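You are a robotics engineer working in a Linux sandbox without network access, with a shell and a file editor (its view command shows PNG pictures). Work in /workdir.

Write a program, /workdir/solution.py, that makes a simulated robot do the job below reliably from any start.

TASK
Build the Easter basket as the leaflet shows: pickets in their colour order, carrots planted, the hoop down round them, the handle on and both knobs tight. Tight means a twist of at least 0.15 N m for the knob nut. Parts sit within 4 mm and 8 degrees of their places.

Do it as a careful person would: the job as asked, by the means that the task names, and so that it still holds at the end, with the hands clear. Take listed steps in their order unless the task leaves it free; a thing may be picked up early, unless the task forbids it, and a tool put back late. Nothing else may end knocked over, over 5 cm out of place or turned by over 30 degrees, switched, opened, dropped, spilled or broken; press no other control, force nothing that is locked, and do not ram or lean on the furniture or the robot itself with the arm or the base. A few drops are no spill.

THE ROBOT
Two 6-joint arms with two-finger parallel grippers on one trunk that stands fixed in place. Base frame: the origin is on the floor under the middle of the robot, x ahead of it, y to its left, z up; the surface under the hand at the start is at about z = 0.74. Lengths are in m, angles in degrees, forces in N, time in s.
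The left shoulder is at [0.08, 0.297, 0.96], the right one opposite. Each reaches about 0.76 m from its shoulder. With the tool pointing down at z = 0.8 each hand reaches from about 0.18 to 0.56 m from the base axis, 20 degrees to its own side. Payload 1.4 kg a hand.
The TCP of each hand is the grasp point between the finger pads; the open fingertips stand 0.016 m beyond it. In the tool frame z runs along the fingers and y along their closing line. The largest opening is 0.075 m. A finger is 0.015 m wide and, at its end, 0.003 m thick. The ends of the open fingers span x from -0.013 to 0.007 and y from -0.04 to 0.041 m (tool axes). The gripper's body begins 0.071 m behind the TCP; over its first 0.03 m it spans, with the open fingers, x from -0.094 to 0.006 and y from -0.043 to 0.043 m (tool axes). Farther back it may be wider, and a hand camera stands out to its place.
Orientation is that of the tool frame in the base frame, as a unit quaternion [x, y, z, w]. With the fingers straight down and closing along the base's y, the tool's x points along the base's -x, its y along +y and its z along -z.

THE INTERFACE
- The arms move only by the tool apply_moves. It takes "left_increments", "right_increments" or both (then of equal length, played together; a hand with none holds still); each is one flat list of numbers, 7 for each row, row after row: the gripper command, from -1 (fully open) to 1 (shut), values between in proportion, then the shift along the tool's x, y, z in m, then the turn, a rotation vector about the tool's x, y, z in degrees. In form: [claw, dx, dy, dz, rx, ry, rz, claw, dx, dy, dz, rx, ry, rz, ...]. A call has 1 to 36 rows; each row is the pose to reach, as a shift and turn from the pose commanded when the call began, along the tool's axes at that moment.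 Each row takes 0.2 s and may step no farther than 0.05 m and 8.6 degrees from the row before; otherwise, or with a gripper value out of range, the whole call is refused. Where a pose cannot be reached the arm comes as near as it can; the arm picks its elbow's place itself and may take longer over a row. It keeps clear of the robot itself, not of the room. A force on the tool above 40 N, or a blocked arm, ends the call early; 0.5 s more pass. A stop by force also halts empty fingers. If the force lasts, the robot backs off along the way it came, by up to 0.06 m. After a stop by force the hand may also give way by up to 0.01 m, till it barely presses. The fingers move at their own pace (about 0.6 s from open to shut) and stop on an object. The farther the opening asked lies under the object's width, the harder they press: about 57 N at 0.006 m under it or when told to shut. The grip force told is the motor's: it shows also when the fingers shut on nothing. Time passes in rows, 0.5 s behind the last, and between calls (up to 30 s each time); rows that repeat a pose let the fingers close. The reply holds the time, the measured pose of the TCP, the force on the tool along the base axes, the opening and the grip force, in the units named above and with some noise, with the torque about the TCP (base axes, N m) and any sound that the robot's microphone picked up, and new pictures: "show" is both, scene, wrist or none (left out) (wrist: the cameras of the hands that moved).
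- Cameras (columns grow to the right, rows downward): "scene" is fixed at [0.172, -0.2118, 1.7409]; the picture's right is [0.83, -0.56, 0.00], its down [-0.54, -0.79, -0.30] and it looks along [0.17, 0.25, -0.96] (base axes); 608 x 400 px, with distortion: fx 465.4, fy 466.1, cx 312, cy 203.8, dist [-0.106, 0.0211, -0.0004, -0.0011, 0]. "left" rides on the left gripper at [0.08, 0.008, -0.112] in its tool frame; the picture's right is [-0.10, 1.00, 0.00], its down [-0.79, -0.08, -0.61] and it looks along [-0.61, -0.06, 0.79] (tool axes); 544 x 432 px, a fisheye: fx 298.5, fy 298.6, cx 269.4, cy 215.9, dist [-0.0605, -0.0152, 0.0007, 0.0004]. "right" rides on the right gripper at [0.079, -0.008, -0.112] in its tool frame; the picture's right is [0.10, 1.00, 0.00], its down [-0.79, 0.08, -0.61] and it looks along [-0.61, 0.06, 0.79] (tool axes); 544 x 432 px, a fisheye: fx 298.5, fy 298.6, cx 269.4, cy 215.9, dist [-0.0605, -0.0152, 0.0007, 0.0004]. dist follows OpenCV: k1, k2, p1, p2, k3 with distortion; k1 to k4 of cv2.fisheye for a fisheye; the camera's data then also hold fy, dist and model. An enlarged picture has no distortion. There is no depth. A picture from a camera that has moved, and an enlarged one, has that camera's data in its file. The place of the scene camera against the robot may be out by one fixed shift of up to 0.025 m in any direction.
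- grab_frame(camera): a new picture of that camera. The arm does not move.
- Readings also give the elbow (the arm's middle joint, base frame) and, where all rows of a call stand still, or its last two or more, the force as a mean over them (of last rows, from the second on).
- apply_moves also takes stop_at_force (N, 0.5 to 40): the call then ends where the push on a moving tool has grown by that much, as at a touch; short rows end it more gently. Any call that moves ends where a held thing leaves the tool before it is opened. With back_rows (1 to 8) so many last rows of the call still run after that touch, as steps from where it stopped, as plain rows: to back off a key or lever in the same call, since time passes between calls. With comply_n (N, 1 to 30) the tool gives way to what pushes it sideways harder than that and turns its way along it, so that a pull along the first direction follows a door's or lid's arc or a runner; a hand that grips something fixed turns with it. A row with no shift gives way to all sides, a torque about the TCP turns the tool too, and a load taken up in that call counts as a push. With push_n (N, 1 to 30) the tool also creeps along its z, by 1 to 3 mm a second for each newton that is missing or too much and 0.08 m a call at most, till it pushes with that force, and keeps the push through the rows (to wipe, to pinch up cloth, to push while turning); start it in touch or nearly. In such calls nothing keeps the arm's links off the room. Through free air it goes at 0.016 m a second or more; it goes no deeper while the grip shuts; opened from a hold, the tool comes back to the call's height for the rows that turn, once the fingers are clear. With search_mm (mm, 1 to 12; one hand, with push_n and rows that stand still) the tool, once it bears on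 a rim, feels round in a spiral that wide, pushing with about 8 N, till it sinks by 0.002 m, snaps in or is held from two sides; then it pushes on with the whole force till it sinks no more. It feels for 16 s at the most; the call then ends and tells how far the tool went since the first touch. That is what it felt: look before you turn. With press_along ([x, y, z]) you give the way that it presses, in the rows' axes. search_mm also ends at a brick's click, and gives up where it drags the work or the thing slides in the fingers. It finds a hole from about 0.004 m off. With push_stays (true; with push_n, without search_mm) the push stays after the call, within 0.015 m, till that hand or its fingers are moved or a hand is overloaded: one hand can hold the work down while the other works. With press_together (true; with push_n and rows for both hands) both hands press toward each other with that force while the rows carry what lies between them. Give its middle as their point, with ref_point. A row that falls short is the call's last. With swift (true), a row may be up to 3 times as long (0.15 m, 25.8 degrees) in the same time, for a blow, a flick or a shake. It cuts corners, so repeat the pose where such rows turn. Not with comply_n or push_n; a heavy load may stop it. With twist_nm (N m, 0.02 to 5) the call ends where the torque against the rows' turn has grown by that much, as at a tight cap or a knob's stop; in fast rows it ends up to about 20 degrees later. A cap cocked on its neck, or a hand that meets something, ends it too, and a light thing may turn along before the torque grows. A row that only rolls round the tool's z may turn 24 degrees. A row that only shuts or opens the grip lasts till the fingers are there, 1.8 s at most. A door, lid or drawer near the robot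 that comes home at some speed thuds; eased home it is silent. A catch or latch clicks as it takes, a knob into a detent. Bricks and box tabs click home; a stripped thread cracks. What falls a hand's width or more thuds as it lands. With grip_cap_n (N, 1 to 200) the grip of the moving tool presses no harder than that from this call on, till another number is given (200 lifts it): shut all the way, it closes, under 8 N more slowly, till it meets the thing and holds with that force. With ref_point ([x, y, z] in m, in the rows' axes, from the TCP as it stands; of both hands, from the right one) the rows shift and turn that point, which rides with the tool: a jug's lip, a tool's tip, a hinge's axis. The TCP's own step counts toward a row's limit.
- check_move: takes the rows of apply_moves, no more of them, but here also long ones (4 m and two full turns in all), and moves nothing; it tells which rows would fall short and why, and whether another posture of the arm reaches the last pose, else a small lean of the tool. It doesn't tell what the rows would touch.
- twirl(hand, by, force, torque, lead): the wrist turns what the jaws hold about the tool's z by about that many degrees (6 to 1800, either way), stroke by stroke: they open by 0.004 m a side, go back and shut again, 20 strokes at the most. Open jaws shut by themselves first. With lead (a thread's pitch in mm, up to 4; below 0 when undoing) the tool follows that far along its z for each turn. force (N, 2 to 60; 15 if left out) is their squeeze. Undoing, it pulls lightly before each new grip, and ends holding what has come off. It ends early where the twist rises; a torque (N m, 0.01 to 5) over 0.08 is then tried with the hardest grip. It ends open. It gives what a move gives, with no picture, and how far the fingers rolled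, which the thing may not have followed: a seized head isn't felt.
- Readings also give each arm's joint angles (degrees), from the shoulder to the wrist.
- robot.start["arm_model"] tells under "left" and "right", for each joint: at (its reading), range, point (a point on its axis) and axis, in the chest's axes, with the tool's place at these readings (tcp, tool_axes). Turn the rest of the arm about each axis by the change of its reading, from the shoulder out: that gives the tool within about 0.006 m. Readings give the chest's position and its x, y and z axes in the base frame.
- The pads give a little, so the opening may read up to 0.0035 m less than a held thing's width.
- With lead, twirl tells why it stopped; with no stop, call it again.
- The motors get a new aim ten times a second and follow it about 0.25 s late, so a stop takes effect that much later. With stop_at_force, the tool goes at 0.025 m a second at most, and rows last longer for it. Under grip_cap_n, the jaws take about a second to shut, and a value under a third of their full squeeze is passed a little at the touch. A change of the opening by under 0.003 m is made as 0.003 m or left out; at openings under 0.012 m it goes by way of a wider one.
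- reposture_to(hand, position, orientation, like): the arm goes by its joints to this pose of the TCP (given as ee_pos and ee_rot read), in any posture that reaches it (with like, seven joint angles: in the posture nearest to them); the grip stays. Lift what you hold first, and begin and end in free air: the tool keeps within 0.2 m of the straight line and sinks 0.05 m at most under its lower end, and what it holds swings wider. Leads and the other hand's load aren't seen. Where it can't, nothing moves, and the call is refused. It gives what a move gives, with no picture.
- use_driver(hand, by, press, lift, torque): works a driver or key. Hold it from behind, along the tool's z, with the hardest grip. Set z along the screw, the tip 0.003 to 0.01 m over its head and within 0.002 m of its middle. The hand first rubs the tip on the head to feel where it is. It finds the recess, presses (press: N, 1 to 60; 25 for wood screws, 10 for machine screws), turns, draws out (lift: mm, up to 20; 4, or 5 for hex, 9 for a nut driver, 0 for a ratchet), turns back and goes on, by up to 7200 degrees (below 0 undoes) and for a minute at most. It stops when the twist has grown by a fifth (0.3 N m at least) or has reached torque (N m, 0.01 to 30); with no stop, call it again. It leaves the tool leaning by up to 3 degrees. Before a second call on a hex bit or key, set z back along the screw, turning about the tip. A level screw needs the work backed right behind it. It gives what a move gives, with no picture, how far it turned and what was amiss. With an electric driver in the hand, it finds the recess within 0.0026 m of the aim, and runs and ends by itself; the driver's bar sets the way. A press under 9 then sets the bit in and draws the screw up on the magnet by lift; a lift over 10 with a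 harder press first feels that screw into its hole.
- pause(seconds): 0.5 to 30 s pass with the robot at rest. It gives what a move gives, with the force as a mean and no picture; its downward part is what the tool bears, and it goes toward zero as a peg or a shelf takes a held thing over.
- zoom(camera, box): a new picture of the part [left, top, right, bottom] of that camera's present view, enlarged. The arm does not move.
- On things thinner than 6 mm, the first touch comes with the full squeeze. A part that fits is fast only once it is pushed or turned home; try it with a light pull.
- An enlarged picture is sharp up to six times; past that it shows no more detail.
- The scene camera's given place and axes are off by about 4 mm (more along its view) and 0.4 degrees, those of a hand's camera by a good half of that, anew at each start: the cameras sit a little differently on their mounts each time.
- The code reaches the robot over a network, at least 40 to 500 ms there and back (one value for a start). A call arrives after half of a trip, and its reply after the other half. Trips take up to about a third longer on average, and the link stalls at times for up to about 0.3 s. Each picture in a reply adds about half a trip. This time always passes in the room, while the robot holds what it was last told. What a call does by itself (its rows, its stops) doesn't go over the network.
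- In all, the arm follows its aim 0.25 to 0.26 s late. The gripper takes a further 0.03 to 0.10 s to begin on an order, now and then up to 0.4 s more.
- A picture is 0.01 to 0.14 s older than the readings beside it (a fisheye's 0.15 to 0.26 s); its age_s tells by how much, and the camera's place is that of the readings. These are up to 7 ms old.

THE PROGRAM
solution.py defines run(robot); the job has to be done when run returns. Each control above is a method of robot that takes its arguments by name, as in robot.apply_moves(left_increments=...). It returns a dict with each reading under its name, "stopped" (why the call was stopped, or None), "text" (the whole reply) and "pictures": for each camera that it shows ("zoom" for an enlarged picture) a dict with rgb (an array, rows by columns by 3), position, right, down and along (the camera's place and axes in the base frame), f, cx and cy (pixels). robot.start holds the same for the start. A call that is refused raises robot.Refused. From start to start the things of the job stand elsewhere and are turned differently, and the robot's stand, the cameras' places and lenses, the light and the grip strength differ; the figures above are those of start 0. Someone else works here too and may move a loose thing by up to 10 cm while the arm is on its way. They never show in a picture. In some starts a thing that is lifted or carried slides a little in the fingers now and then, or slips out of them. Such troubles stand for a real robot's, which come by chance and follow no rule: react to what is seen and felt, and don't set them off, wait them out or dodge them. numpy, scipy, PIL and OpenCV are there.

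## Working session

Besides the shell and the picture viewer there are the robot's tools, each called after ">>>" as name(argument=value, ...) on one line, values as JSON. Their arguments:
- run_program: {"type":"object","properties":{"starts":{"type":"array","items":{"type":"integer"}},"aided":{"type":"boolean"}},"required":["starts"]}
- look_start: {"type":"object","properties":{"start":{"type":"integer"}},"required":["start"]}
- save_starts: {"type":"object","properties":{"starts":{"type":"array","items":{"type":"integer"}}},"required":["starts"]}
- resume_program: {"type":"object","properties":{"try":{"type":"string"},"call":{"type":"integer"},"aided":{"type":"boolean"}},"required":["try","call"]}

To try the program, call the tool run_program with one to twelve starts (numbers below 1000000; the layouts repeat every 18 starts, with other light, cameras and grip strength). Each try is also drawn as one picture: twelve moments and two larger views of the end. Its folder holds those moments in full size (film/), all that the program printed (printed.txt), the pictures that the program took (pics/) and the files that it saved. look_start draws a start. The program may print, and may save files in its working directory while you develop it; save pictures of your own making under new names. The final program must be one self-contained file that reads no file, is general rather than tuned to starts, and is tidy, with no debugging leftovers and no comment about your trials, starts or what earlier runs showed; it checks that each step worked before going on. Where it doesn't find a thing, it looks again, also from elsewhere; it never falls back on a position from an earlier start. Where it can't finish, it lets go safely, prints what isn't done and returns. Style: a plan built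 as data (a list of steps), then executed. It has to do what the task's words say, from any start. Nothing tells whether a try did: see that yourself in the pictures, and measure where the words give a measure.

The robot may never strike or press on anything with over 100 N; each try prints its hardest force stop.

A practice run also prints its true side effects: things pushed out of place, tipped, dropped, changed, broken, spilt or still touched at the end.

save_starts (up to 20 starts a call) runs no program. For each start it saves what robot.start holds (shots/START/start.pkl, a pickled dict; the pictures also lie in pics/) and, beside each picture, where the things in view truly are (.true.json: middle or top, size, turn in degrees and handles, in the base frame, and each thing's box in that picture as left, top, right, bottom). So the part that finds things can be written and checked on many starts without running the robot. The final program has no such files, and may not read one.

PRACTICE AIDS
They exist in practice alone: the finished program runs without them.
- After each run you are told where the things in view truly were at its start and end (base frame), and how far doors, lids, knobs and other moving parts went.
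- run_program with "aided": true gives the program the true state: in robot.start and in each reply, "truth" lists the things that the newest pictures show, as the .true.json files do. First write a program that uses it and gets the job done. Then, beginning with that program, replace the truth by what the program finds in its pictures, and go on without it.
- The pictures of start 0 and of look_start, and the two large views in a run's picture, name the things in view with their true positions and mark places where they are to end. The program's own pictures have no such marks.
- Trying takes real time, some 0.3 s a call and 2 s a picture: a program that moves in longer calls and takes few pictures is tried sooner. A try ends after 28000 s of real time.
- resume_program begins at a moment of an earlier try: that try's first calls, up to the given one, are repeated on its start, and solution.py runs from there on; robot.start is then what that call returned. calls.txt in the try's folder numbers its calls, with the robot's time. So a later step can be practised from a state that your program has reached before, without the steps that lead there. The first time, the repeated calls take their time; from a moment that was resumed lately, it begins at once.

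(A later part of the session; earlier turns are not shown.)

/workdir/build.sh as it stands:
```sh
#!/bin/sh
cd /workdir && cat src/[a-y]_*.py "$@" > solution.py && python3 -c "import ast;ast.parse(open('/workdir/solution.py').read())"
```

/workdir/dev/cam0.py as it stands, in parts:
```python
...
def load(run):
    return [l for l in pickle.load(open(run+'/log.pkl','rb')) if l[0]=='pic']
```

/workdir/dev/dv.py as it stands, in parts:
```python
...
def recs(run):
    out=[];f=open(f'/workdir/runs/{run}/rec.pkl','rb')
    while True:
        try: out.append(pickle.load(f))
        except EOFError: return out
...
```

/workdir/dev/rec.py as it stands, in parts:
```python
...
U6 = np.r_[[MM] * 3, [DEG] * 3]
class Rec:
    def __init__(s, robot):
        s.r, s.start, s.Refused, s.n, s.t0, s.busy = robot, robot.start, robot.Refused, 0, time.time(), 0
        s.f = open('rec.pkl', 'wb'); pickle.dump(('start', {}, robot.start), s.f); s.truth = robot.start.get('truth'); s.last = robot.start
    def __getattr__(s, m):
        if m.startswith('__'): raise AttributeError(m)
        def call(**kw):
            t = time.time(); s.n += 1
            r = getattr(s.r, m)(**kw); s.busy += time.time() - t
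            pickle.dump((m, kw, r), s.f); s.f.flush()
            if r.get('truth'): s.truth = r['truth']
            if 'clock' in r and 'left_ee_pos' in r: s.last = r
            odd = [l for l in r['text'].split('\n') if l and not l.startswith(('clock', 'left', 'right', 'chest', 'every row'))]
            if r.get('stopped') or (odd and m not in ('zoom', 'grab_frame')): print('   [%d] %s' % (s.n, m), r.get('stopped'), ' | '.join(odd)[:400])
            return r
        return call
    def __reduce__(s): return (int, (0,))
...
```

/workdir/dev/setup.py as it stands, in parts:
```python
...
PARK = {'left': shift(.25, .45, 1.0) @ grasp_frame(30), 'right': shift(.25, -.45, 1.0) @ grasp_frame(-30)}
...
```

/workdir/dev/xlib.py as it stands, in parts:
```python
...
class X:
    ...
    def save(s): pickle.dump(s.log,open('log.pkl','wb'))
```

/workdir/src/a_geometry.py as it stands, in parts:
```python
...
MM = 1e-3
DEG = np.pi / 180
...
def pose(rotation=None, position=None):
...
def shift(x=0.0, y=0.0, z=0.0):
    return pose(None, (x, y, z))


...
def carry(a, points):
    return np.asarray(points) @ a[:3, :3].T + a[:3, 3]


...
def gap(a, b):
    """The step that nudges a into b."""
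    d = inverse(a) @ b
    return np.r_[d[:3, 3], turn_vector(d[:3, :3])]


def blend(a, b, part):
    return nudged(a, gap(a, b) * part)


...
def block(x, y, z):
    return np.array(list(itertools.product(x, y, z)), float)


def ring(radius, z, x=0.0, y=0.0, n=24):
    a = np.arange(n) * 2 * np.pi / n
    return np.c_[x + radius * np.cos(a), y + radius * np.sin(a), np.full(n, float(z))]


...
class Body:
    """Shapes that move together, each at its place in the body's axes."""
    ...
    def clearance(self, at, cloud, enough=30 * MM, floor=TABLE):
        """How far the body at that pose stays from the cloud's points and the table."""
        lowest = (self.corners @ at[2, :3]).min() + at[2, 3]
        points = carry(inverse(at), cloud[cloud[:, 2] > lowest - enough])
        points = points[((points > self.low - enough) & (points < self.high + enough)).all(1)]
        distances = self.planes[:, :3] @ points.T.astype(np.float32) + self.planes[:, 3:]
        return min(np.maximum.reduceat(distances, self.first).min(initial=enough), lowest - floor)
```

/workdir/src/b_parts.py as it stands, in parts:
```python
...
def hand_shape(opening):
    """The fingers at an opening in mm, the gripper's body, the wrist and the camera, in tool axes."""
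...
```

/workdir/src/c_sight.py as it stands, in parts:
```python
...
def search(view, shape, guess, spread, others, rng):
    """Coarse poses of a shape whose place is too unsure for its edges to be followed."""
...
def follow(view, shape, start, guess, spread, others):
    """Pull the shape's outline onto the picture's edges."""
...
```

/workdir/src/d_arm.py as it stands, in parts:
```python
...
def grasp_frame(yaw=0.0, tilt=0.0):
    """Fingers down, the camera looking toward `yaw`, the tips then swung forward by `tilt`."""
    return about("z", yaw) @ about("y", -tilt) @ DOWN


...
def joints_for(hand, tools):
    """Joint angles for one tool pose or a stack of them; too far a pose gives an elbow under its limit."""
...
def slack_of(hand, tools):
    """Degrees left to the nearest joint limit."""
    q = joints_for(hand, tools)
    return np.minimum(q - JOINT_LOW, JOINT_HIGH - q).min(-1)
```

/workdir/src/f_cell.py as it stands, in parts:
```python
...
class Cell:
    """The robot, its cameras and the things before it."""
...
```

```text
truly, at the end (base frame, m): basket base middle [0.545, 0.052, 0.816], turned -57.0 degrees; pink picket middle [0.604, 0.276, 0.791], turned -105.0 degrees; yellow picket middle [0.548, 0.237, 0.791], turned -105.0 degrees; blue picket middle [0.519, 0.298, 0.791], turned -105.0 degrees; lilac picket middle [0.647, 0.264, 0.791], turned -105.0 degrees; lilac picket middle [0.591, 0.225, 0.791], turned -105.0 degrees; blue picket middle [0.562, 0.287, 0.791], turned -105.0 degrees; yellow picket middle [0.506, 0.248, 0.791], turned -105.0 degrees; pink picket middle [0.633, 0.214, 0.791], turned -105.0 degrees; felt carrot middle [0.359, 0.303, 0.798], turned -83.0 degrees; felt carrot middle [0.366, 0.247, 0.798], turned -83.0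 degrees; felt carrot middle [0.372, 0.192, 0.798], turned -83.0 degrees; basket hoop middle [0.575, -0.202, 0.747], turned 50.0 degrees; basket handle middle [0.389, -0.004, 0.757], turned 73.0 degrees; knob nut middle [0.307, -0.196, 0.752], turned 85.0 degrees; knob nut middle [0.411, -0.13, 0.752], turned -145.0 degrees
   [3] see l left share 0.94 n 99 moved [-0.4 -1.  -0.3  0.1 -0.1  0.2]
   [3] see l base share 0.61 n 74 moved [ 44.8  15.9 -50.   -5.8   1.1  -1.7]
   [3] see l rack share 0.97 n 92 moved [-0.5 -9.2 -7.1 -0.7  0.6 -1.7]
   [3] see l crack share 0.97 n 117 moved [-3.2 -1.5  3.6 -1.1  0.5 -1.1]
   [3] see l hoop share 0.54 n 272 moved [ -8.1 -20.2  -0.   -0.2  -0.5  -1.3]
Traceback (most recent call last):
  File "solution.py", line 1068, in run
    h.travel(shift(x, side * y, .97) @ grasp_frame(side * yaw, tilt)); v = pic(h, 'lookout'); cell.measure_fingers(v)
    ~~~~~~~~^^^^^^^^^^^^^^^^^^^^^^^^^^^^^^^^^^^^^^^^^^^^^^^^^^^^^^^^^
  File "solution.py", line 903, in travel
    path = self.route(target, opening)
  File "solution.py", line 899, in route
    raise Trouble("no free way")
<run_path>.Trouble: no free way

start 30: the program crashed; ended at 6 s after 3 calls; force stops 0; side effects: none; picture: runs/012_start30/film.png
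truly, at the start (base frame, m): basket base middle [0.459, -0.119, 0.816], turned 148.0 degrees; pink picket middle [0.483, 0.083, 0.791], turned -90.0 degrees; yellow picket middle [0.439, 0.031, 0.791], turned -90.0 degrees; blue picket middle [0.395, 0.083, 0.791], turned -90.0 degrees; lilac picket middle [0.527, 0.083, 0.791], turned -90.0 degrees; lilac picket middle [0.483, 0.031, 0.791], turned -90.0 degrees; blue picket middle [0.439, 0.083, 0.791], turned -90.0 degrees; yellow picket middle [0.395, 0.031, 0.791], turned -90.0 degrees; pink picket middle [0.527, 0.031, 0.791], turned -90.0 degrees; felt carrot middle [0.308, 0.048, 0.798], turned -97.0 degrees; felt carrot middle [0.301, -0.007, 0.798], turned -97.0 degrees; felt carrot middle [0.294, -0.063, 0.798], turned -97.0 degrees; basket hoop middle [0.435, -0.346, 0.747], turned 74.0 degrees; basket handle middle [0.319, -0.311, 0.757], turned -94.0 degrees; knob nut middle [0.308, -0.15, 0.752], turned 2.0 degrees; knob nut middle [0.255, -0.262, 0.752], turned 114.0 degrees
truly, at the end (base frame, m): basket base middle [0.459, -0.119, 0.816], turned 148.0 degrees; pink picket middle [0.483, 0.083, 0.791], turned -90.0 degrees; yellow picket middle [0.439, 0.031, 0.791], turned -90.0 degrees; blue picket middle [0.395, 0.083, 0.791], turned -90.0 degrees; lilac picket middle [0.527, 0.083, 0.791], turned -90.0 degrees; lilac picket middle [0.483, 0.031, 0.791], turned -90.0 degrees; blue picket middle [0.439, 0.083, 0.791], turned -90.0 degrees; yellow picket middle [0.395, 0.031, 0.791], turned -90.0 degrees; pink picket middle [0.527, 0.031, 0.791], turned -90.0 degrees; felt carrot middle [0.308, 0.048, 0.798], turned -97.0 degrees; felt carrot middle [0.301, -0.007, 0.798], turned -97.0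 degrees; felt carrot middle [0.294, -0.063, 0.798], turned -97.0 degrees; basket hoop middle [0.435, -0.346, 0.747], turned 74.0 degrees; basket handle middle [0.319, -0.311, 0.757], turned -94.0 degrees; knob nut middle [0.308, -0.15, 0.752], turned 2.0 degrees; knob nut middle [0.255, -0.262, 0.752], turned 114.0 degrees
   [3] see l left share 0.99 n 99 moved [-3.7 -1.3  0.2 -0.1  0.   0.1]
   [3] see l base share 0.81 n 494 moved [-18.2   9.7 -25.6  -0.7   4.7   1.2]
   [3] see l rack share 0.97 n 120 moved [ 4.7  0.4  0.9  0.2 -0.  -0.3]
   [3] see l crack share 1.00 n 102 moved [ 0.3  1.2  0.7 -0.1 -0.  -0.2]
   [3] see l hoop share 0.52 n 317 moved [-12.6  -8.3   1.   -0.1   0.1  -0.6]
Traceback (most recent call last):
  File "solution.py", line 1068, in run
    h.travel(shift(x, side * y, .97) @ grasp_frame(side * yaw, tilt)); v = pic(h, 'lookout'); cell.measure_fingers(v)
    ~~~~~~~~^^^^^^^^^^^^^^^^^^^^^^^^^^^^^^^^^^^^^^^^^^^^^^^^^^^^^^^^^
  File "solution.py", line 903, in travel
    path = self.route(target, opening)
  File "solution.py", line 899, in route
    raise Trouble("no free way")
<run_path>.Trouble: no free way

start 31: the program ran to its end; ended at 53 s after 38 calls; force stops 0; side effects: none; picture: runs/012_start31/film.png
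truly, at the start (base frame, m): basket base middle [0.513, 0.085, 0.816], turned 90.0 degrees; pink picket middle [0.422, 0.348, 0.791], turned -80.0 degrees; yellow picket middle [0.388, 0.289, 0.791], turned -80.0 degrees; blue picket middle [0.336, 0.333, 0.791], turned -80.0 degrees; lilac picket middle [0.466, 0.355, 0.791], turned -80.0 degrees; lilac picket middle [0.431, 0.296, 0.791], turned -80.0 degrees; blue picket middle [0.379, 0.34, 0.791], turned -80.0 degrees; yellow picket middle [0.345, 0.281, 0.791], turned -80.0 degrees; pink picket middle [0.475, 0.304, 0.791], turned -80.0 degrees; felt carrot middle [0.266, 0.338, 0.798], turned -102.0 degrees; felt carrot middle [0.255, 0.283, 0.798], turned -102.0 degrees; felt carrot middle [0.243, 0.228, 0.798], turned -102.0 degrees; basket hoop middle [0.302, -0.022, 0.747], turned 81.0 degrees; basket handle middle [0.191, -0.047, 0.757], turned -83.0 degrees; knob nut middle [0.376, 0.152, 0.752], turned 85.0 degrees; knob nut middle [0.417, -0.166, 0.752], turned -143.0 degrees
truly, at the end (base frame, m): basket base middle [0.513, 0.085, 0.816], turned 90.0 degrees; pink picket middle [0.422, 0.348, 0.791], turned -80.0 degrees; yellow picket middle [0.388, 0.289, 0.791], turned -80.0 degrees; blue picket middle [0.336, 0.333, 0.791], turned -80.0 degrees; lilac picket middle [0.466, 0.355, 0.791], turned -80.0 degrees; lilac picket middle [0.431, 0.296, 0.791], turned -80.0 degrees; blue picket middle [0.379, 0.34, 0.791], turned -80.0 degrees; yellow picket middle [0.345, 0.281, 0.791], turned -80.0 degrees; pink picket middle [0.475, 0.304, 0.791], turned -80.0 degrees; felt carrot middle [0.266, 0.338, 0.798], turned -102.0 degrees; felt carrot middle [0.255, 0.283, 0.798], turned -102.0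 degrees; felt carrot middle [0.243, 0.228, 0.798], turned -102.0 degrees; basket hoop middle [0.302, -0.022, 0.747], turned 81.0 degrees; basket handle middle [0.191, -0.047, 0.757], turned -83.0 degrees; knob nut middle [0.376, 0.152, 0.752], turned 85.0 degrees; knob nut middle [0.417, -0.166, 0.752], turned -143.0 degrees
   [3] see l left share 0.97 n 99 moved [-0.2 -1.5 -0.1  0.   0.1  0.1]
   [3] see l base share 0.97 n 93 moved [ 4.7 20.  12.4  3.2 -2.   1.5]
   [3] see l rack share 0.96 n 120 moved [-5.8  4.1  5.8  0.9  0.   0.3]
   [3] see l crack share 1.00 n 129 moved [ 1.2 -2.2 -0.3  0.   0.1  1. ]
   [3] see l hoop share 0.83 n 387 moved [-0.9 -0.7 -4.6 -0.2 -0.6  0.6]
   [5] see l left share 1.00 n 99 moved [ 0.   0.  -0.   0.   0.1  0. ]
   [5] see l base share 0.90 n 171 moved [ 7.7 -6.1  0.8 -0.  -1.  -0.2]
   [5] see l rack share 0.98 n 127 moved [ 0.8 -1.8 -4.5 -0.5 -0.1  0.3]
   [5] see l crack share 0.99 n 139 moved [ 0.8 -0.1  0.8 -0.1  0.1  0.2]
   [5] see l hoop share 0.90 n 355 moved [-0.2  0.4 -0.7 -0.1  0.  -0.1]
   [7] see l left share 0.99 n 99 moved [-0.   0.  -0.   0.   0.1  0.1]
   [7] see l base share 0.98 n 459 moved [-1.8  3.8  3.8  0.6 -0.  -0.1]
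   [7] see l rack share 0.99 n 71 moved [ 0.9 -1.  -1.9 -0.1 -0.2 -0. ]
   [7] see l crack share 0.00 n 0 moved [0. 0. 0. 0. 0. 0.]
   [7] see l hoop share 0.90 n 208 moved [-0.5  0.1 -0.1 -0.1 -0.  -0.1]
   [25] see r right share 0.87 n 99 moved [ 5.7 -1.3 -5.2  0.  -0.   0.1]
   [25] see r base share 0.79 n 293 moved [ 2.2 14.6  5.7 -0.1  1.5 -3.1]
   [25] see r rack share 0.95 n 105 moved [ 0.2  0.5 -1.   0.   0.1  0.1]
   [25] see r crack share 0.99 n 58 moved [ 0.7 -0.3  0.2  0.1 -0.  -0.2]
   [25] see r hoop share 0.80 n 391 moved [-0.9  0.5  0.8 -0.1  0.1 -0.1]
   [27] see r right share 0.99 n 99 moved [0.  0.  0.1 0.  0.  0.1]
   [27] see r base share 0.83 n 194 moved [-6.3  1.9 -3.1 -0.1  0.7  0.2]
   [27] see r rack share 0.97 n 70 moved [-2.2 -0.3  2.4  0.2  0.   0.2]
   [27] see r crack share 0.94 n 117 moved [-0.1 -0.3  0.3  0.1 -0.1 -0.4]
   [27] see r hoop share 0.81 n 380 moved [-1.3  0.8  1.2 -0.1  0.1 -0.1]
   [29] see r right share 1.00 n 99 moved [ 0.   0.  -0.1  0.  -0.   0. ]
   [29] see r base share 0.86 n 500 moved [ 0.3  4.4  0.1  0.4  0.1 -0.2]
   [29] see r rack share 0.86 n 101 moved [-0.7  0.   0.2  0.1  0.1  0.1]
   [29] see r crack share 0.00 n 0 moved [0. 0. 0. 0. 0. 0.]
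   [29] see r hoop share 0.82 n 163 moved [-0.1  0.3  0.4  0.1  0.1 -0. ]

start 34: the program ran to its end; ended at 51 s after 38 calls; force stops 0; side effects: none; picture: runs/012_start34/film.png
truly, at the start (base frame, m): basket base middle [0.563, -0.038, 0.816], turned -68.0 degrees; pink picket middle [0.581, 0.199, 0.791], turned -87.0 degrees; yellow picket middle [0.54, 0.144, 0.791], turned -87.0 degrees; blue picket middle [0.493, 0.194, 0.791], turned -87.0 degrees; lilac picket middle [0.624, 0.201, 0.791], turned -87.0 degrees; lilac picket middle [0.583, 0.147, 0.791], turned -87.0 degrees; blue picket middle [0.537, 0.196, 0.791], turned -87.0 degrees; yellow picket middle [0.496, 0.142, 0.791], turned -87.0 degrees; pink picket middle [0.627, 0.149, 0.791], turned -87.0 degrees; felt carrot middle [0.355, 0.186, 0.798], turned -100.0 degrees; felt carrot middle [0.345, 0.131, 0.798], turned -100.0 degrees; felt carrot middle [0.336, 0.076, 0.798], turned -100.0 degrees; basket hoop middle [0.562, -0.27, 0.747], turned 149.0 degrees; basket handle middle [0.426, 0.103, 0.757], turned -102.0 degrees; knob nut middle [0.35, -0.1, 0.752], turned -29.0 degrees; knob nut middle [0.296, -0.238, 0.752], turned -121.0 degrees
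truly, at the end (base frame, m): basket base middle [0.563, -0.038, 0.816], turned -68.0 degrees; pink picket middle [0.581, 0.199, 0.791], turned -87.0 degrees; yellow picket middle [0.54, 0.144, 0.791], turned -87.0 degrees; blue picket middle [0.493, 0.194, 0.791], turned -87.0 degrees; lilac picket middle [0.624, 0.201, 0.791], turned -87.0 degrees; lilac picket middle [0.583, 0.147, 0.791], turned -87.0 degrees; blue picket middle [0.537, 0.196, 0.791], turned -87.0 degrees; yellow picket middle [0.496, 0.142, 0.791], turned -87.0 degrees; pink picket middle [0.627, 0.149, 0.791], turned -87.0 degrees; felt carrot middle [0.355, 0.186, 0.798], turned -100.0 degrees; felt carrot middle [0.345, 0.131, 0.798], turned -100.0 degrees; felt carrot middle [0.336, 0.076, 0.798], turned -100.0 degrees; basket hoop middle [0.562, -0.27, 0.747], turned 149.0 degrees; basket handle middle [0.426, 0.103, 0.757], turned -102.0 degrees; knob nut middle [0.35, -0.1, 0.752], turned -29.0 degrees; knob nut middle [0.296, -0.238, 0.752], turned -121.0 degrees
   [3] see l left share 0.97 n 99 moved [-1.   0.6  1.8  0.1 -0.  -0.1]
   [3] see l base share 0.00 n 0 moved [0. 0. 0. 0. 0. 0.]
   [3] see l rack share 0.00 n 0 moved [0. 0. 0. 0. 0. 0.]
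   [3] see l crack share 0.00 n 0 moved [0. 0. 0. 0. 0. 0.]
   [3] see l hoop share 0.00 n 0 moved [0. 0. 0. 0. 0. 0.]
   [5] see l left share 0.98 n 99 moved [ 0.   0.1 -0.  -0.  -0.   0.1]
   [5] see l base share 0.00 n 0 moved [0. 0. 0. 0. 0. 0.]
   [5] see l rack share 0.00 n 0 moved [0. 0. 0. 0. 0. 0.]
   [5] see l crack share 0.00 n 0 moved [0. 0. 0. 0. 0. 0.]
   [5] see l hoop share 0.00 n 0 moved [0. 0. 0. 0. 0. 0.]
   [7] see l left share 0.98 n 99 moved [-0.   0.  -0.1 -0.  -0.   0. ]
   [7] see l base share 0.00 n 0 moved [0. 0. 0. 0. 0. 0.]
   [7] see l rack share 0.00 n 0 moved [0. 0. 0. 0. 0. 0.]
   [7] see l crack share 0.00 n 0 moved [0. 0. 0. 0. 0. 0.]
   [7] see l hoop share 0.00 n 0 moved [0. 0. 0. 0. 0. 0.]
   [19] see r right share 0.99 n 99 moved [ 0.5 -0.2  1.3  0.1 -0.   0. ]
   [19] see r base share 0.00 n 0 moved [0. 0. 0. 0. 0. 0.]
   [19] see r rack share 0.00 n 0 moved [0. 0. 0. 0. 0. 0.]
   [19] see r crack share 0.00 n 0 moved [0. 0. 0. 0. 0. 0.]
   [19] see r hoop share 0.00 n 0 moved [0. 0. 0. 0. 0. 0.]
   [21] see r right share 0.99 n 99 moved [-0.   0.   0.   0.1 -0.   0. ]
   [21] see r base share 0.00 n 0 moved [0. 0. 0. 0. 0. 0.]
   [21] see r rack share 0.00 n 0 moved [0. 0. 0. 0. 0. 0.]
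   [21] see r crack share 0.00 n 0 moved [0. 0. 0. 0. 0. 0.]
   [21] see r hoop share 0.00 n 0 moved [0. 0. 0. 0. 0. 0.]
   [23] see r right share 1.00 n 99 moved [-0.   0.   0.   0.1 -0.   0. ]
   [23] see r base share 0.00 n 0 moved [0. 0. 0. 0. 0. 0.]
   [23] see r rack share 0.00 n 0 moved [0. 0. 0. 0. 0. 0.]
   [23] see r crack share 0.00 n 0 moved [0. 0. 0. 0. 0. 0.]
   [23] see r hoop share 0.00 n 0 moved [0. 0. 0. 0. 0. 0.]
```

```bash
cd /workdir; sed -i 's|hides = (enter < 1 - (1 \* MM + 2 \* (margin or 0)) / length\[near\]) \& (leave > 0)|hides = (enter < 1 - (1 * MM + 2 * (margin or 0)) / length[near]) \& (enter > 0)|' src/c_sight.py; grep -n "hides =" src/c_sight.py
python3 - <<'E'
s=open('dev/rec.py').read()
s=s.replace("class Rec:","import builtins\n_LOG = open('log.txt', 'w')\ndef print(*a, **k): builtins.print(*a, file=_LOG, flush=True)\nclass Rec:")
open('dev/rec.py','w').write(s)
E
cat > dev/x5.py <<'E'
import re
def run(robot):
    cell = Cell(robot); h = cell.hands['right']; cell.hands['left'].cell.things = []
    L = cell.hands['left']; L.follow([joints_for('left', blend(L.pose(), PARK['left'], k / 6)) for k in range(1, 7)])
    out = []; rng = np.random.default_rng(0)
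    while len(out) < 330:
        y, z, yaw, tilt = rng.uniform(-.42, .12), rng.choice((.755, .78, .83, .88, .95)), rng.uniform(-100, 120), rng.choice((-30, -15, 0, 0, 10, 20, 40))
        xs = np.arange(.36, .1, -.01); T = np.array([shift(x, y, z) @ grasp_frame(yaw, tilt) for x in xs]); ok = slack_of('right', T) > 0
        if not ok[:8].all(): continue
        n = len(xs) if ok.all() else ok.argmin()
        rows = []
        for P in (shift(z=.97 - z) @ T[0] if z < .9 else T[0], T[0], T[n - 1]):
            g = gap(h.aim, P); rows += [-.2, *g[:3], *g[3:] / DEG]
        r = robot.check_move(right_increments=[float(v) for v in rows])
        out.append((y, z, yaw, tilt, xs[n - 1], r['text']))
    pickle.dump(out, open('probe.pkl', 'wb'))
E
./build.sh dev/rec.py dev/setup.py dev/x5.py
```

```text
162:                hides = (enter < 1 - (1 * MM + 2 * (margin or 0)) / length[near]) & (enter > 0)
```

>>> run_program(starts=[0])

```text
start 0: the program ran to its end; ended at 83 s after 331 calls; force stops 0; side effects: none; picture: runs/013_start0/film.png
truly, at the start (base frame, m): basket base middle [0.502, -0.021, 0.816], turned 167.0 degrees; pink picket middle [0.472, 0.298, 0.791], turned -92.0 degrees; yellow picket middle [0.426, 0.248, 0.791], turned -92.0 degrees; blue picket middle [0.384, 0.301, 0.791], turned -92.0 degrees; lilac picket middle [0.516, 0.297, 0.791], turned -92.0 degrees; lilac picket middle [0.47, 0.246, 0.791], turned -92.0 degrees; blue picket middle [0.428, 0.3, 0.791], turned -92.0 degrees; yellow picket middle [0.382, 0.249, 0.791], turned -92.0 degrees; pink picket middle [0.514, 0.245, 0.791], turned -92.0 degrees; felt carrot middle [0.264, 0.226, 0.798], turned -96.0 degrees; felt carrot middle [0.258, 0.171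, 0.798], turned -96.0 degrees; felt carrot middle [0.253, 0.115, 0.798], turned -96.0 degrees; basket hoop middle [0.487, -0.214, 0.747], turned -142.0 degrees; basket handle middle [0.332, -0.064, 0.757], turned 73.0 degrees; knob nut middle [0.299, -0.285, 0.752], turned -61.0 degrees; knob nut middle [0.382, 0.107, 0.752], turned 103.0 degrees
truly, at the end (base frame, m): basket base middle [0.502, -0.021, 0.816], turned 167.0 degrees; pink picket middle [0.472, 0.298, 0.791], turned -92.0 degrees; yellow picket middle [0.426, 0.248, 0.791], turned -92.0 degrees; blue picket middle [0.384, 0.301, 0.791], turned -92.0 degrees; lilac picket middle [0.516, 0.297, 0.791], turned -92.0 degrees; lilac picket middle [0.47, 0.246, 0.791], turned -92.0 degrees; blue picket middle [0.428, 0.3, 0.791], turned -92.0 degrees; yellow picket middle [0.382, 0.249, 0.791], turned -92.0 degrees; pink picket middle [0.514, 0.245, 0.791], turned -92.0 degrees; felt carrot middle [0.264, 0.226, 0.798], turned -96.0 degrees; felt carrot middle [0.258, 0.171, 0.798], turned -96.0 degrees; felt carrot middle [0.253, 0.115, 0.798], turned -96.0 degrees; basket hoop middle [0.487, -0.214, 0.747], turned -142.0 degrees; basket handle middle [0.332, -0.064, 0.757], turned 73.0 degrees; knob nut middle [0.299, -0.285, 0.752], turned -61.0 degrees; knob nut middle [0.382, 0.107, 0.752], turned 103.0 degrees
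```

```bash
cd /workdir; cat > dev/h4.py <<'E'
from dv import *
import re
D=pickle.load(open('runs/013_start0/probe.pkl','rb'))
rows=[];n=0
for y,z,yaw,tilt,x,t in D:
    m=re.search(r"row 3: ([^;]*); short by ([\d.]+) m",t)
    if 'row 2' in t or 'row 1' in t:
        n+=1
        if n<4: print(round(y,2),z,round(yaw),tilt,t[:260])
        continue
    if m: rows.append((y,z,yaw,tilt,x+float(m.group(2)),1))
    else: rows.append((y,z,yaw,tilt,x,0))
rows=np.array(rows); print(n,len(rows),rows[:,5].sum()); np.save('dev/probe.npy',rows)
S=hand_shape(45)
for r in sorted(rows[rows[:,5]==1].tolist(),key=lambda r:(r[1],r[2]))[::4]:
    T=shift(r[4],r[0],r[1])@grasp_frame(r[2],r[3]); c=carry(T,S.solids[-1].middle); b=carry(T,np.vstack([s.corners for s in S.solids[:-2]])); k=b[:,0].argmin()
    print('y%.2f z%.3f yaw%4d tilt%3d x%.3f'%tuple(r[:5]),'cam',c.round(3),'rear',b[k].round(3))
E
python3 dev/h4.py
```

```text
0.11 0.78 43 10 right hand would fall short: row 1, 2, 3 (row 1: joint 4 at its end (1 is at the shoulder); short by 0.061 m and 14.0 degrees; no clear posture reaches the last pose from here)
-0.24 0.83 -1 -15 right hand would fall short: row 1, 3 (row 1: joint 4 at its end (1 is at the shoulder); short by 0.03 m and 2.0 degrees; no clear posture reaches the last pose from here)
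0.01 0.755 -41 40 right hand would fall short: row 1, 3 (row 1: joint 4 at its end (1 is at the shoulder); short by 0.006 m and 3.0 degrees; no clear posture reaches the last pose from here; it does with the tool turned by [2.0, 27.0, -14.0] degrees about the base axes)
66 264 198.0
y-0.27 z0.755 yaw -96 tilt 20 x0.236 cam [ 0.249 -0.142  0.845] rear [ 0.182 -0.334  0.832]
y-0.38 z0.755 yaw -67 tilt 40 x0.241 cam [ 0.184 -0.244  0.797] rear [ 0.168 -0.304  0.94 ]
y-0.37 z0.755 yaw -56 tilt 10 x0.244 cam [ 0.185 -0.281  0.865] rear [ 0.195 -0.38   0.824]
y-0.26 z0.755 yaw -39 tilt 20 x0.283 cam [ 0.187 -0.184  0.845] rear [ 0.224 -0.249  0.953]
y-0.15 z0.755 yaw -18 tilt 10 x0.283 cam [ 0.182 -0.121  0.865] rear [ 0.247 -0.188  0.853]
y-0.21 z0.755 yaw   2 tilt 20 x0.304 cam [ 0.18  -0.212  0.845] rear [ 0.24  -0.209  0.95 ]
y-0.33 z0.755 yaw  19 tilt 40 x0.312 cam [ 0.173 -0.373  0.797] rear [ 0.191 -0.339  0.923]
y-0.36 z0.755 yaw  37 tilt  0 x0.207 cam [ 0.138 -0.408  0.882] rear [ 0.174 -0.322  0.805]
y-0.34 z0.755 yaw  47 tilt 20 x0.251 cam [ 0.166 -0.433  0.845] rear [ 0.192 -0.343  0.848]
y-0.10 z0.755 yaw  61 tilt  0 x0.220 cam [ 0.18  -0.174  0.882] rear [ 0.176 -0.082  0.805]
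y-0.38 z0.755 yaw  75 tilt 10 x0.229 cam [ 0.203 -0.484  0.865] rear [ 0.179 -0.387  0.824]
y-0.29 z0.755 yaw  93 tilt  0 x0.233 cam [ 0.238 -0.378  0.882] rear [ 0.181 -0.199  0.802]
y-0.03 z0.755 yaw 115 tilt  0 x0.261 cam [ 0.298 -0.103  0.882] rear [0.178 0.042 0.802]
y-0.25 z0.780 yaw -76 tilt  0 x0.223 cam [ 0.203 -0.162  0.907] rear [ 0.176 -0.251  0.83 ]
y-0.41 z0.780 yaw -59 tilt  0 x0.206 cam [ 0.163 -0.339  0.907] rear [ 0.163 -0.432  0.83 ]
y0.02 z0.780 yaw -48 tilt  0 x0.216 cam [0.159 0.089 0.907] rear [ 0.177 -0.002  0.83 ]
y-0.16 z0.780 yaw -40 tilt-15 x0.201 cam [ 0.163 -0.128  0.925] rear [ 0.176 -0.2    0.83 ]
y-0.16 z0.780 yaw -35 tilt  0 x0.205 cam [ 0.135 -0.111  0.907] rear [ 0.173 -0.196  0.83 ]
y-0.42 z0.780 yaw -26 tilt 40 x0.315 cam [ 0.183 -0.353  0.822] rear [ 0.197 -0.39   0.948]
y0.06 z0.780 yaw  17 tilt 40 x0.315 cam [0.174 0.019 0.822] rear [0.194 0.025 0.941]
y-0.22 z0.780 yaw  23 tilt 10 x0.214 cam [ 0.116 -0.264  0.89 ] rear [ 0.175 -0.191  0.878]
y0.06 z0.780 yaw  46 tilt 20 x0.256 cam [ 0.171 -0.036  0.87 ] rear [0.197 0.055 0.873]
y-0.25 z0.780 yaw  52 tilt  0 x0.218 cam [ 0.166 -0.323  0.907] rear [ 0.177 -0.231  0.83 ]
y-0.05 z0.780 yaw  61 tilt 10 x0.226 cam [ 0.175 -0.139  0.89 ] rear [ 0.176 -0.039  0.849]
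y-0.04 z0.780 yaw  68 tilt 10 x0.228 cam [ 0.19  -0.138  0.89 ] rear [ 0.178 -0.039  0.849]
y-0.18 z0.780 yaw  88 tilt 40 x0.226 cam [ 0.223 -0.33   0.822] rear [ 0.179 -0.232  0.831]
y-0.01 z0.780 yaw 116 tilt  0 x0.263 cam [ 0.301 -0.089  0.907] rear [0.179 0.054 0.827]
y-0.38 z0.830 yaw -85 tilt 20 x0.216 cam [ 0.206 -0.26   0.92 ] rear [ 0.167 -0.358  0.895]
y-0.22 z0.830 yaw -52 tilt  0 x0.211 cam [ 0.158 -0.15   0.957] rear [ 0.171 -0.241  0.88 ]
y-0.14 z0.830 yaw -36 tilt  0 x0.200 cam [ 0.131 -0.088  0.957] rear [ 0.167 -0.173  0.88 ]
y-0.19 z0.830 yaw  -8 tilt 40 x0.320 cam [ 0.174 -0.171  0.872] rear [ 0.194 -0.174  0.991]
y-0.24 z0.830 yaw   0 tilt 20 x0.220 cam [ 0.096 -0.236  0.92 ] rear [ 0.156 -0.236  1.025]
y-0.20 z0.830 yaw  37 tilt 20 x0.217 cam [ 0.119 -0.273  0.92 ] rear [ 0.158 -0.209  1.028]
y-0.30 z0.830 yaw  53 tilt 10 x0.214 cam [ 0.15  -0.382  0.94 ] rear [ 0.166 -0.289  0.928]
y0.10 z0.830 yaw  64 tilt 40 x0.226 cam [ 0.163 -0.036  0.872] rear [0.15  0.025 1.015]
y-0.15 z0.830 yaw  72 tilt  0 x0.213 cam [ 0.188 -0.234  0.957] rear [ 0.167 -0.143  0.88 ]
y-0.11 z0.830 yaw 114 tilt-15 x0.261 cam [ 0.282 -0.152  0.975] rear [ 0.172 -0.025  0.874]
y-0.16 z0.880 yaw -65 tilt-15 x0.134 cam [ 0.113 -0.117  1.025] rear [ 0.095 -0.189  0.93 ]
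y-0.33 z0.880 yaw -21 tilt  0 x0.218 cam [ 0.138 -0.296  1.007] rear [ 0.196 -0.369  0.93 ]
y-0.25 z0.880 yaw   8 tilt  0 x0.212 cam [ 0.127 -0.262  1.007] rear [ 0.199 -0.204  0.93 ]
y-0.38 z0.880 yaw  26 tilt-15 x0.143 cam [ 0.098 -0.402  1.025] rear [ 0.123 -0.362  0.866]
y-0.17 z0.880 yaw  49 tilt 20 x0.210 cam [ 0.13  -0.263  0.97 ] rear [ 0.151 -0.171  0.973]
y-0.17 z0.880 yaw  73 tilt  0 x0.135 cam [ 0.111 -0.254  1.007] rear [ 0.089 -0.164  0.93 ]
y-0.41 z0.880 yaw  94 tilt-15 x0.189 cam [ 0.193 -0.457  1.025] rear [ 0.134 -0.3    0.924]
y-0.36 z0.950 yaw -98 tilt 10 x0.157 cam [ 0.173 -0.252  1.06 ] rear [ 0.098 -0.436  1.013]
y-0.36 z0.950 yaw -23 tilt 20 x0.213 cam [ 0.099 -0.305  1.04 ] rear [ 0.153 -0.358  1.148]
y-0.34 z0.950 yaw   0 tilt-15 x0.138 cam [ 0.088 -0.337  1.095] rear [ 0.128 -0.362  0.936]
y-0.26 z0.950 yaw  21 tilt 10 x0.175 cam [ 0.076 -0.304  1.06 ] rear [ 0.137 -0.233  1.048]
y-0.40 z0.950 yaw  35 tilt 20 x0.116 cam [ 0.014 -0.47   1.04 ] rear [ 0.056 -0.407  1.148]
y-0.25 z0.950 yaw  89 tilt-15 x0.156 cam [ 0.156 -0.303  1.095] rear [ 0.11  -0.246  1.   ]
```

```bash
cd /workdir; cat > dev/h5.py <<'E'
from dv import *
rows=np.load('dev/probe.npy'); B=Body([(hand_shape(45),np.eye(4))])
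def trunk(fx,top,r):
    ys=np.arange(-.5,.5,.008)
    a=block((fx,),ys,np.arange(top,.74,-.008)); b=block(np.arange(fx,0,-.008),ys,(top,))
    c=np.vstack([ring(r,z,.06,y,48) for z in np.arange(.88,1.04,.008) for y in(-.3,.3)])
    return np.vstack([a,b,c])
for fx,top,r in ((.165,.88,.06),(.17,.885,.065),(.175,.89,.07)):
    C=trunk(fx,top,r)
    cl=np.array([B.clearance(shift(x,y,z)@grasp_frame(yaw,tilt),C,.05,floor=0) for y,z,yaw,tilt,x,h in rows])/MM
    hit=rows[:,5]==1
    print(fx,top,r,'at limit',np.percentile(cl[hit],[5,25,50,75,90,95,100]).round(1),'free',np.percentile(cl[~hit],[0,5,25,50]).round(1))
for r,c in zip(rows[hit],cl[hit]):
    if c>4:
        T=shift(r[4],r[0],r[1])@grasp_frame(r[2],r[3]); print(r[:5].round(3),round(c),carry(T,hand_shape(45).solids[-1].middle).round(3),joints_for('right',T).round())
E
python3 dev/h5.py
```

```text
0.165 0.88 0.06 at limit [-11.8  -7.9  -2.2   6.7  11.8  13.6  50. ] free [-15.   -3.5  -1.6  15.9]
0.17 0.885 0.065 at limit [-12.6 -10.   -5.2   2.3   8.2   9.7  34.9] free [-14.3  -6.4  -1.7  12.5]
0.175 0.89 0.07 at limit [-12.9 -11.7  -7.9  -1.2   3.6   6.   31.3] free [-13.7  -8.3  -2.3   8.8]
[ -0.202   0.95  -80.034 -15.      0.167] 6 [ 0.158 -0.152  1.095] [  7. -34. 139.  76.  15. -87.]
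[ -0.011   0.755 104.403   0.      0.25 ] 7 [ 0.271 -0.094  0.882] [ 62.  40. 106.  35.   0.  43.]
[ -0.234   0.78  112.534   0.      0.259] 4 [ 0.292 -0.314  0.907] [ 30.   8. 148.  23.   0.  82.]
[-0.264  0.95  21.9   10.     0.175] 13 [ 0.076 -0.304  1.06 ] [ 18. -35. 134.  70.   1.   4.]
[ -0.38    0.755  91.148 -30.      0.231] 7 [ 0.231 -0.391  0.908] [ 14.  26. 157.   4. -29.  76.]
[ -0.231   0.95  -13.832 -15.      0.138] 5 [ 0.089 -0.219  1.095] [ 17. -19. 131.  80.   8. -30.]
[ -0.282   0.78  -96.064 -30.      0.238] 4 [ 0.239 -0.271  0.933] [-32.  21. 150.  23.  27. -61.]
[-0.094  0.755 83.198  0.     0.226] 4 [ 0.216 -0.179  0.882] [ 56.  28. 127.  25.   0.  28.]
[ -0.331   0.755 -95.026  20.      0.235] 7 [ 0.246 -0.207  0.845] [ -5.   8. 157.  15. -20. -90.]
[ -0.321   0.95  -16.759   0.      0.158] 22 [ 0.076 -0.296  1.077] [-14. -29. 133.  76.   0.  -3.]
[ 0.045  0.95  12.22  40.     0.136] 31 [-0.008  0.013  0.992] [ 89.  10. 103.  56. -39. -73.]
[ -0.012   0.78  116.208   0.      0.263] 4 [ 0.301 -0.089  0.907] [ 61.  36. 105.  39.   0.  55.]
[ -0.353   0.95  -40.335  10.      0.162] 13 [ 0.081 -0.284  1.06 ] [-29. -36. 135.  71.  -2. -11.]
[-0.408  0.755 88.496  0.     0.229] 7 [ 0.227 -0.494  0.882] [-21.  10. 156.  13.   0. 109.]
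[ -0.393   0.78  -85.433 -15.      0.225] 4 [ 0.221 -0.343  0.925] [-46.  21. 137.  34.   9. -38.]
[ -0.266   0.755 -96.128  20.      0.236] 7 [ 0.249 -0.142  0.845] [  16.   11.  153.   23.  -19. -113.]
[ -0.176   0.755 102.603  20.      0.242] 6 [ 0.269 -0.297  0.845] [ 30.  13. 150.  10.  19.  71.]
[-0.292  0.755 93.089  0.     0.233] 6 [ 0.238 -0.378  0.882] [ 17.  10. 157.  13.   0.  76.]
```

```bash
cd /workdir; cat > dev/h6.py <<'E'
from dv import *
import os
def tagged(tag,runs=None):
    for run in sorted(glob.glob('runs/012_*')):
        if not os.path.exists(run+'/tags.pkl'): continue
        T=pickle.load(open(run+'/tags.pkl','rb')); R=recs(run[5:])
        for n,t in T.items():
            if t.startswith(tag[0]) and t.endswith(tag[1]): yield run,n,list(R[n][2]['pictures'].values())[0]
if __name__=='__main__':
    rows=[]
    for tag in (('nut','zoom'),('carrot','zoom'),('handle','zoom'),('hoop','zoom')):
        ims=[cv2.resize(p['rgb'],(220,220),interpolation=cv2.INTER_AREA) for _,_,p in tagged(tag)][:8]
        rows.append(np.hstack(ims+[ims[0]*0]*(8-len(ims))))
    Image.fromarray(np.vstack(rows)).save('v/s.png')
    ims=[p['rgb'][60:330,100:440] for _,_,p in tagged(('leaflet',''))]; ims+=[ims[0]*0]*(10-len(ims))
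    Image.fromarray(np.vstack([np.hstack(ims[:5]),np.hstack(ims[5:10])])).save('v/t.png')
E
python3 dev/h6.py; cat dev/c2.py
```

```text
from dv import *
import inspect
from scipy.spatial import cKDTree
OBJ={0:{'base':lying(.502,-.021,167),'hoop':lying(.487,-.214,-142),'handle':lying(.332,-.064,73),'picket':lying(.449,.273,-2),'carrot':lying(.258,.171,84),'nut':lying(.299,-.285,0),'nut2':lying(.382,.107,0)},
 7:{'base':lying(.477,.036,-24),'hoop':lying(.491,-.183,121),'handle':lying(.281,-.073,-104),'picket':lying(.4658,.2105,3),'carrot':lying(.299,.146,-68),'nut':lying(.291,-.225,0),'nut2':lying(.361,-.146,0)}}
MK={'base':base_shape,'hoop':hoop_shape,'handle':handle_shape,'picket':picket_rack_shape,'carrot':carrot_rack_shape,'nut':nut_shape,'nut2':nut_shape}
def views(n,runs=(('007',0),('007',7)),any=False):
    out=[]
    for run,s in runs:
        S=pickle.load(open(f'shots/{s}/start.pkl','rb'));bal={c:table_tone(S['pictures'][c]) for c in S['pictures']}
        for l in xload(f'runs/{run}_start{s}'):
            if (l[6]!=n and not any) or l[1]=='scene':continue
            v=View(l[1],l[3],bal[l[1]]);g=inverse(v.told)@OBJ[s][n]
            oth=[(hand_shape(l[4][l[1]+'_width']),inverse(v.told)@rd(l[4],l[1]))]
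            v.s=s;v.l=l
            if v.shows(g[:3,3],40): out.append((v,g,cam_spread(g,0.006,3),oth))
    return out
def refine(mk,par,V,rounds=4,lam=0.3):
    places=[None]*len(V)
    for it in range(rounds):
        sh=mk(**par);names=list(par);alt=[mk(**{**par,k:par[k]+0.1}) for k in names]
        A=np.eye(len(names))*lam;b=np.zeros(len(names));shares=[];rms=[]
        for i,(v,g,sp,oth) in enumerate(V):
            f=track(v,sh,g,sp,oth) if places[i] is None else follow(v,sh,places[i],g,sp,oth)
            places[i]=f.place;shares.append(f.share)
            if f.share<0.5:continue
            o=Outline(v,sh,f.place,oth,2000);off,sc=o.candidates(v,5)
            like=sc*np.exp(-.5*(off/(3 if it<rounds-2 else 1.5))**2);w=like.max(1);r=off[np.arange(len(w)),like.argmax(1)]
            J=[]
            for a in alt:
                o2=Outline(v,a,f.place,oth,5000)
                d,j=cKDTree(np.c_[o2.point/MM,o2.normal*2]).query(np.c_[o.point/MM,o.normal*2])
                J.append(np.where(d<0.4,((o2.pixel[j]-o.pixel)*o.normal).sum(1)/0.1,0))
            J=np.c_[np.array(J).T,o.slope];H=J.T*w@J;g_=J.T@(w*r);n=len(names)
            H[n:,n:]+=np.linalg.inv(sp)*5;K=H[:n,n:]@np.linalg.inv(H[n:,n:])
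            A+=H[:n,:n]-K@H[n:,:n];b+=g_[:n]-K@g_[n:];rms.append(np.sqrt((w*r*r).sum()/w.sum()))
        d=np.linalg.solve(A,b)
        par={k:round(float(par[k]+x),2) for k,x in zip(names,d)}
    print(par,'\n sd',(np.sqrt(np.diag(np.linalg.inv(A)))).round(2),'share',np.round(np.percentile(shares,[0,20,50]),2),'rms %.2f'%np.mean(rms),len(V))
    return par,places
def defaults(mk): return {k:p.default for k,p in inspect.signature(mk).parameters.items() if p.default is not inspect._empty}
if __name__=='__main__':
    refine(base_shape,defaults(base_shape),views('base')[::2])
    refine(hoop_shape,defaults(hoop_shape),views('hoop'))
    refine(handle_shape,defaults(handle_shape),views('handle'))
    refine(picket_rack_shape,defaults(picket_rack_shape),views('picket'),6)
```

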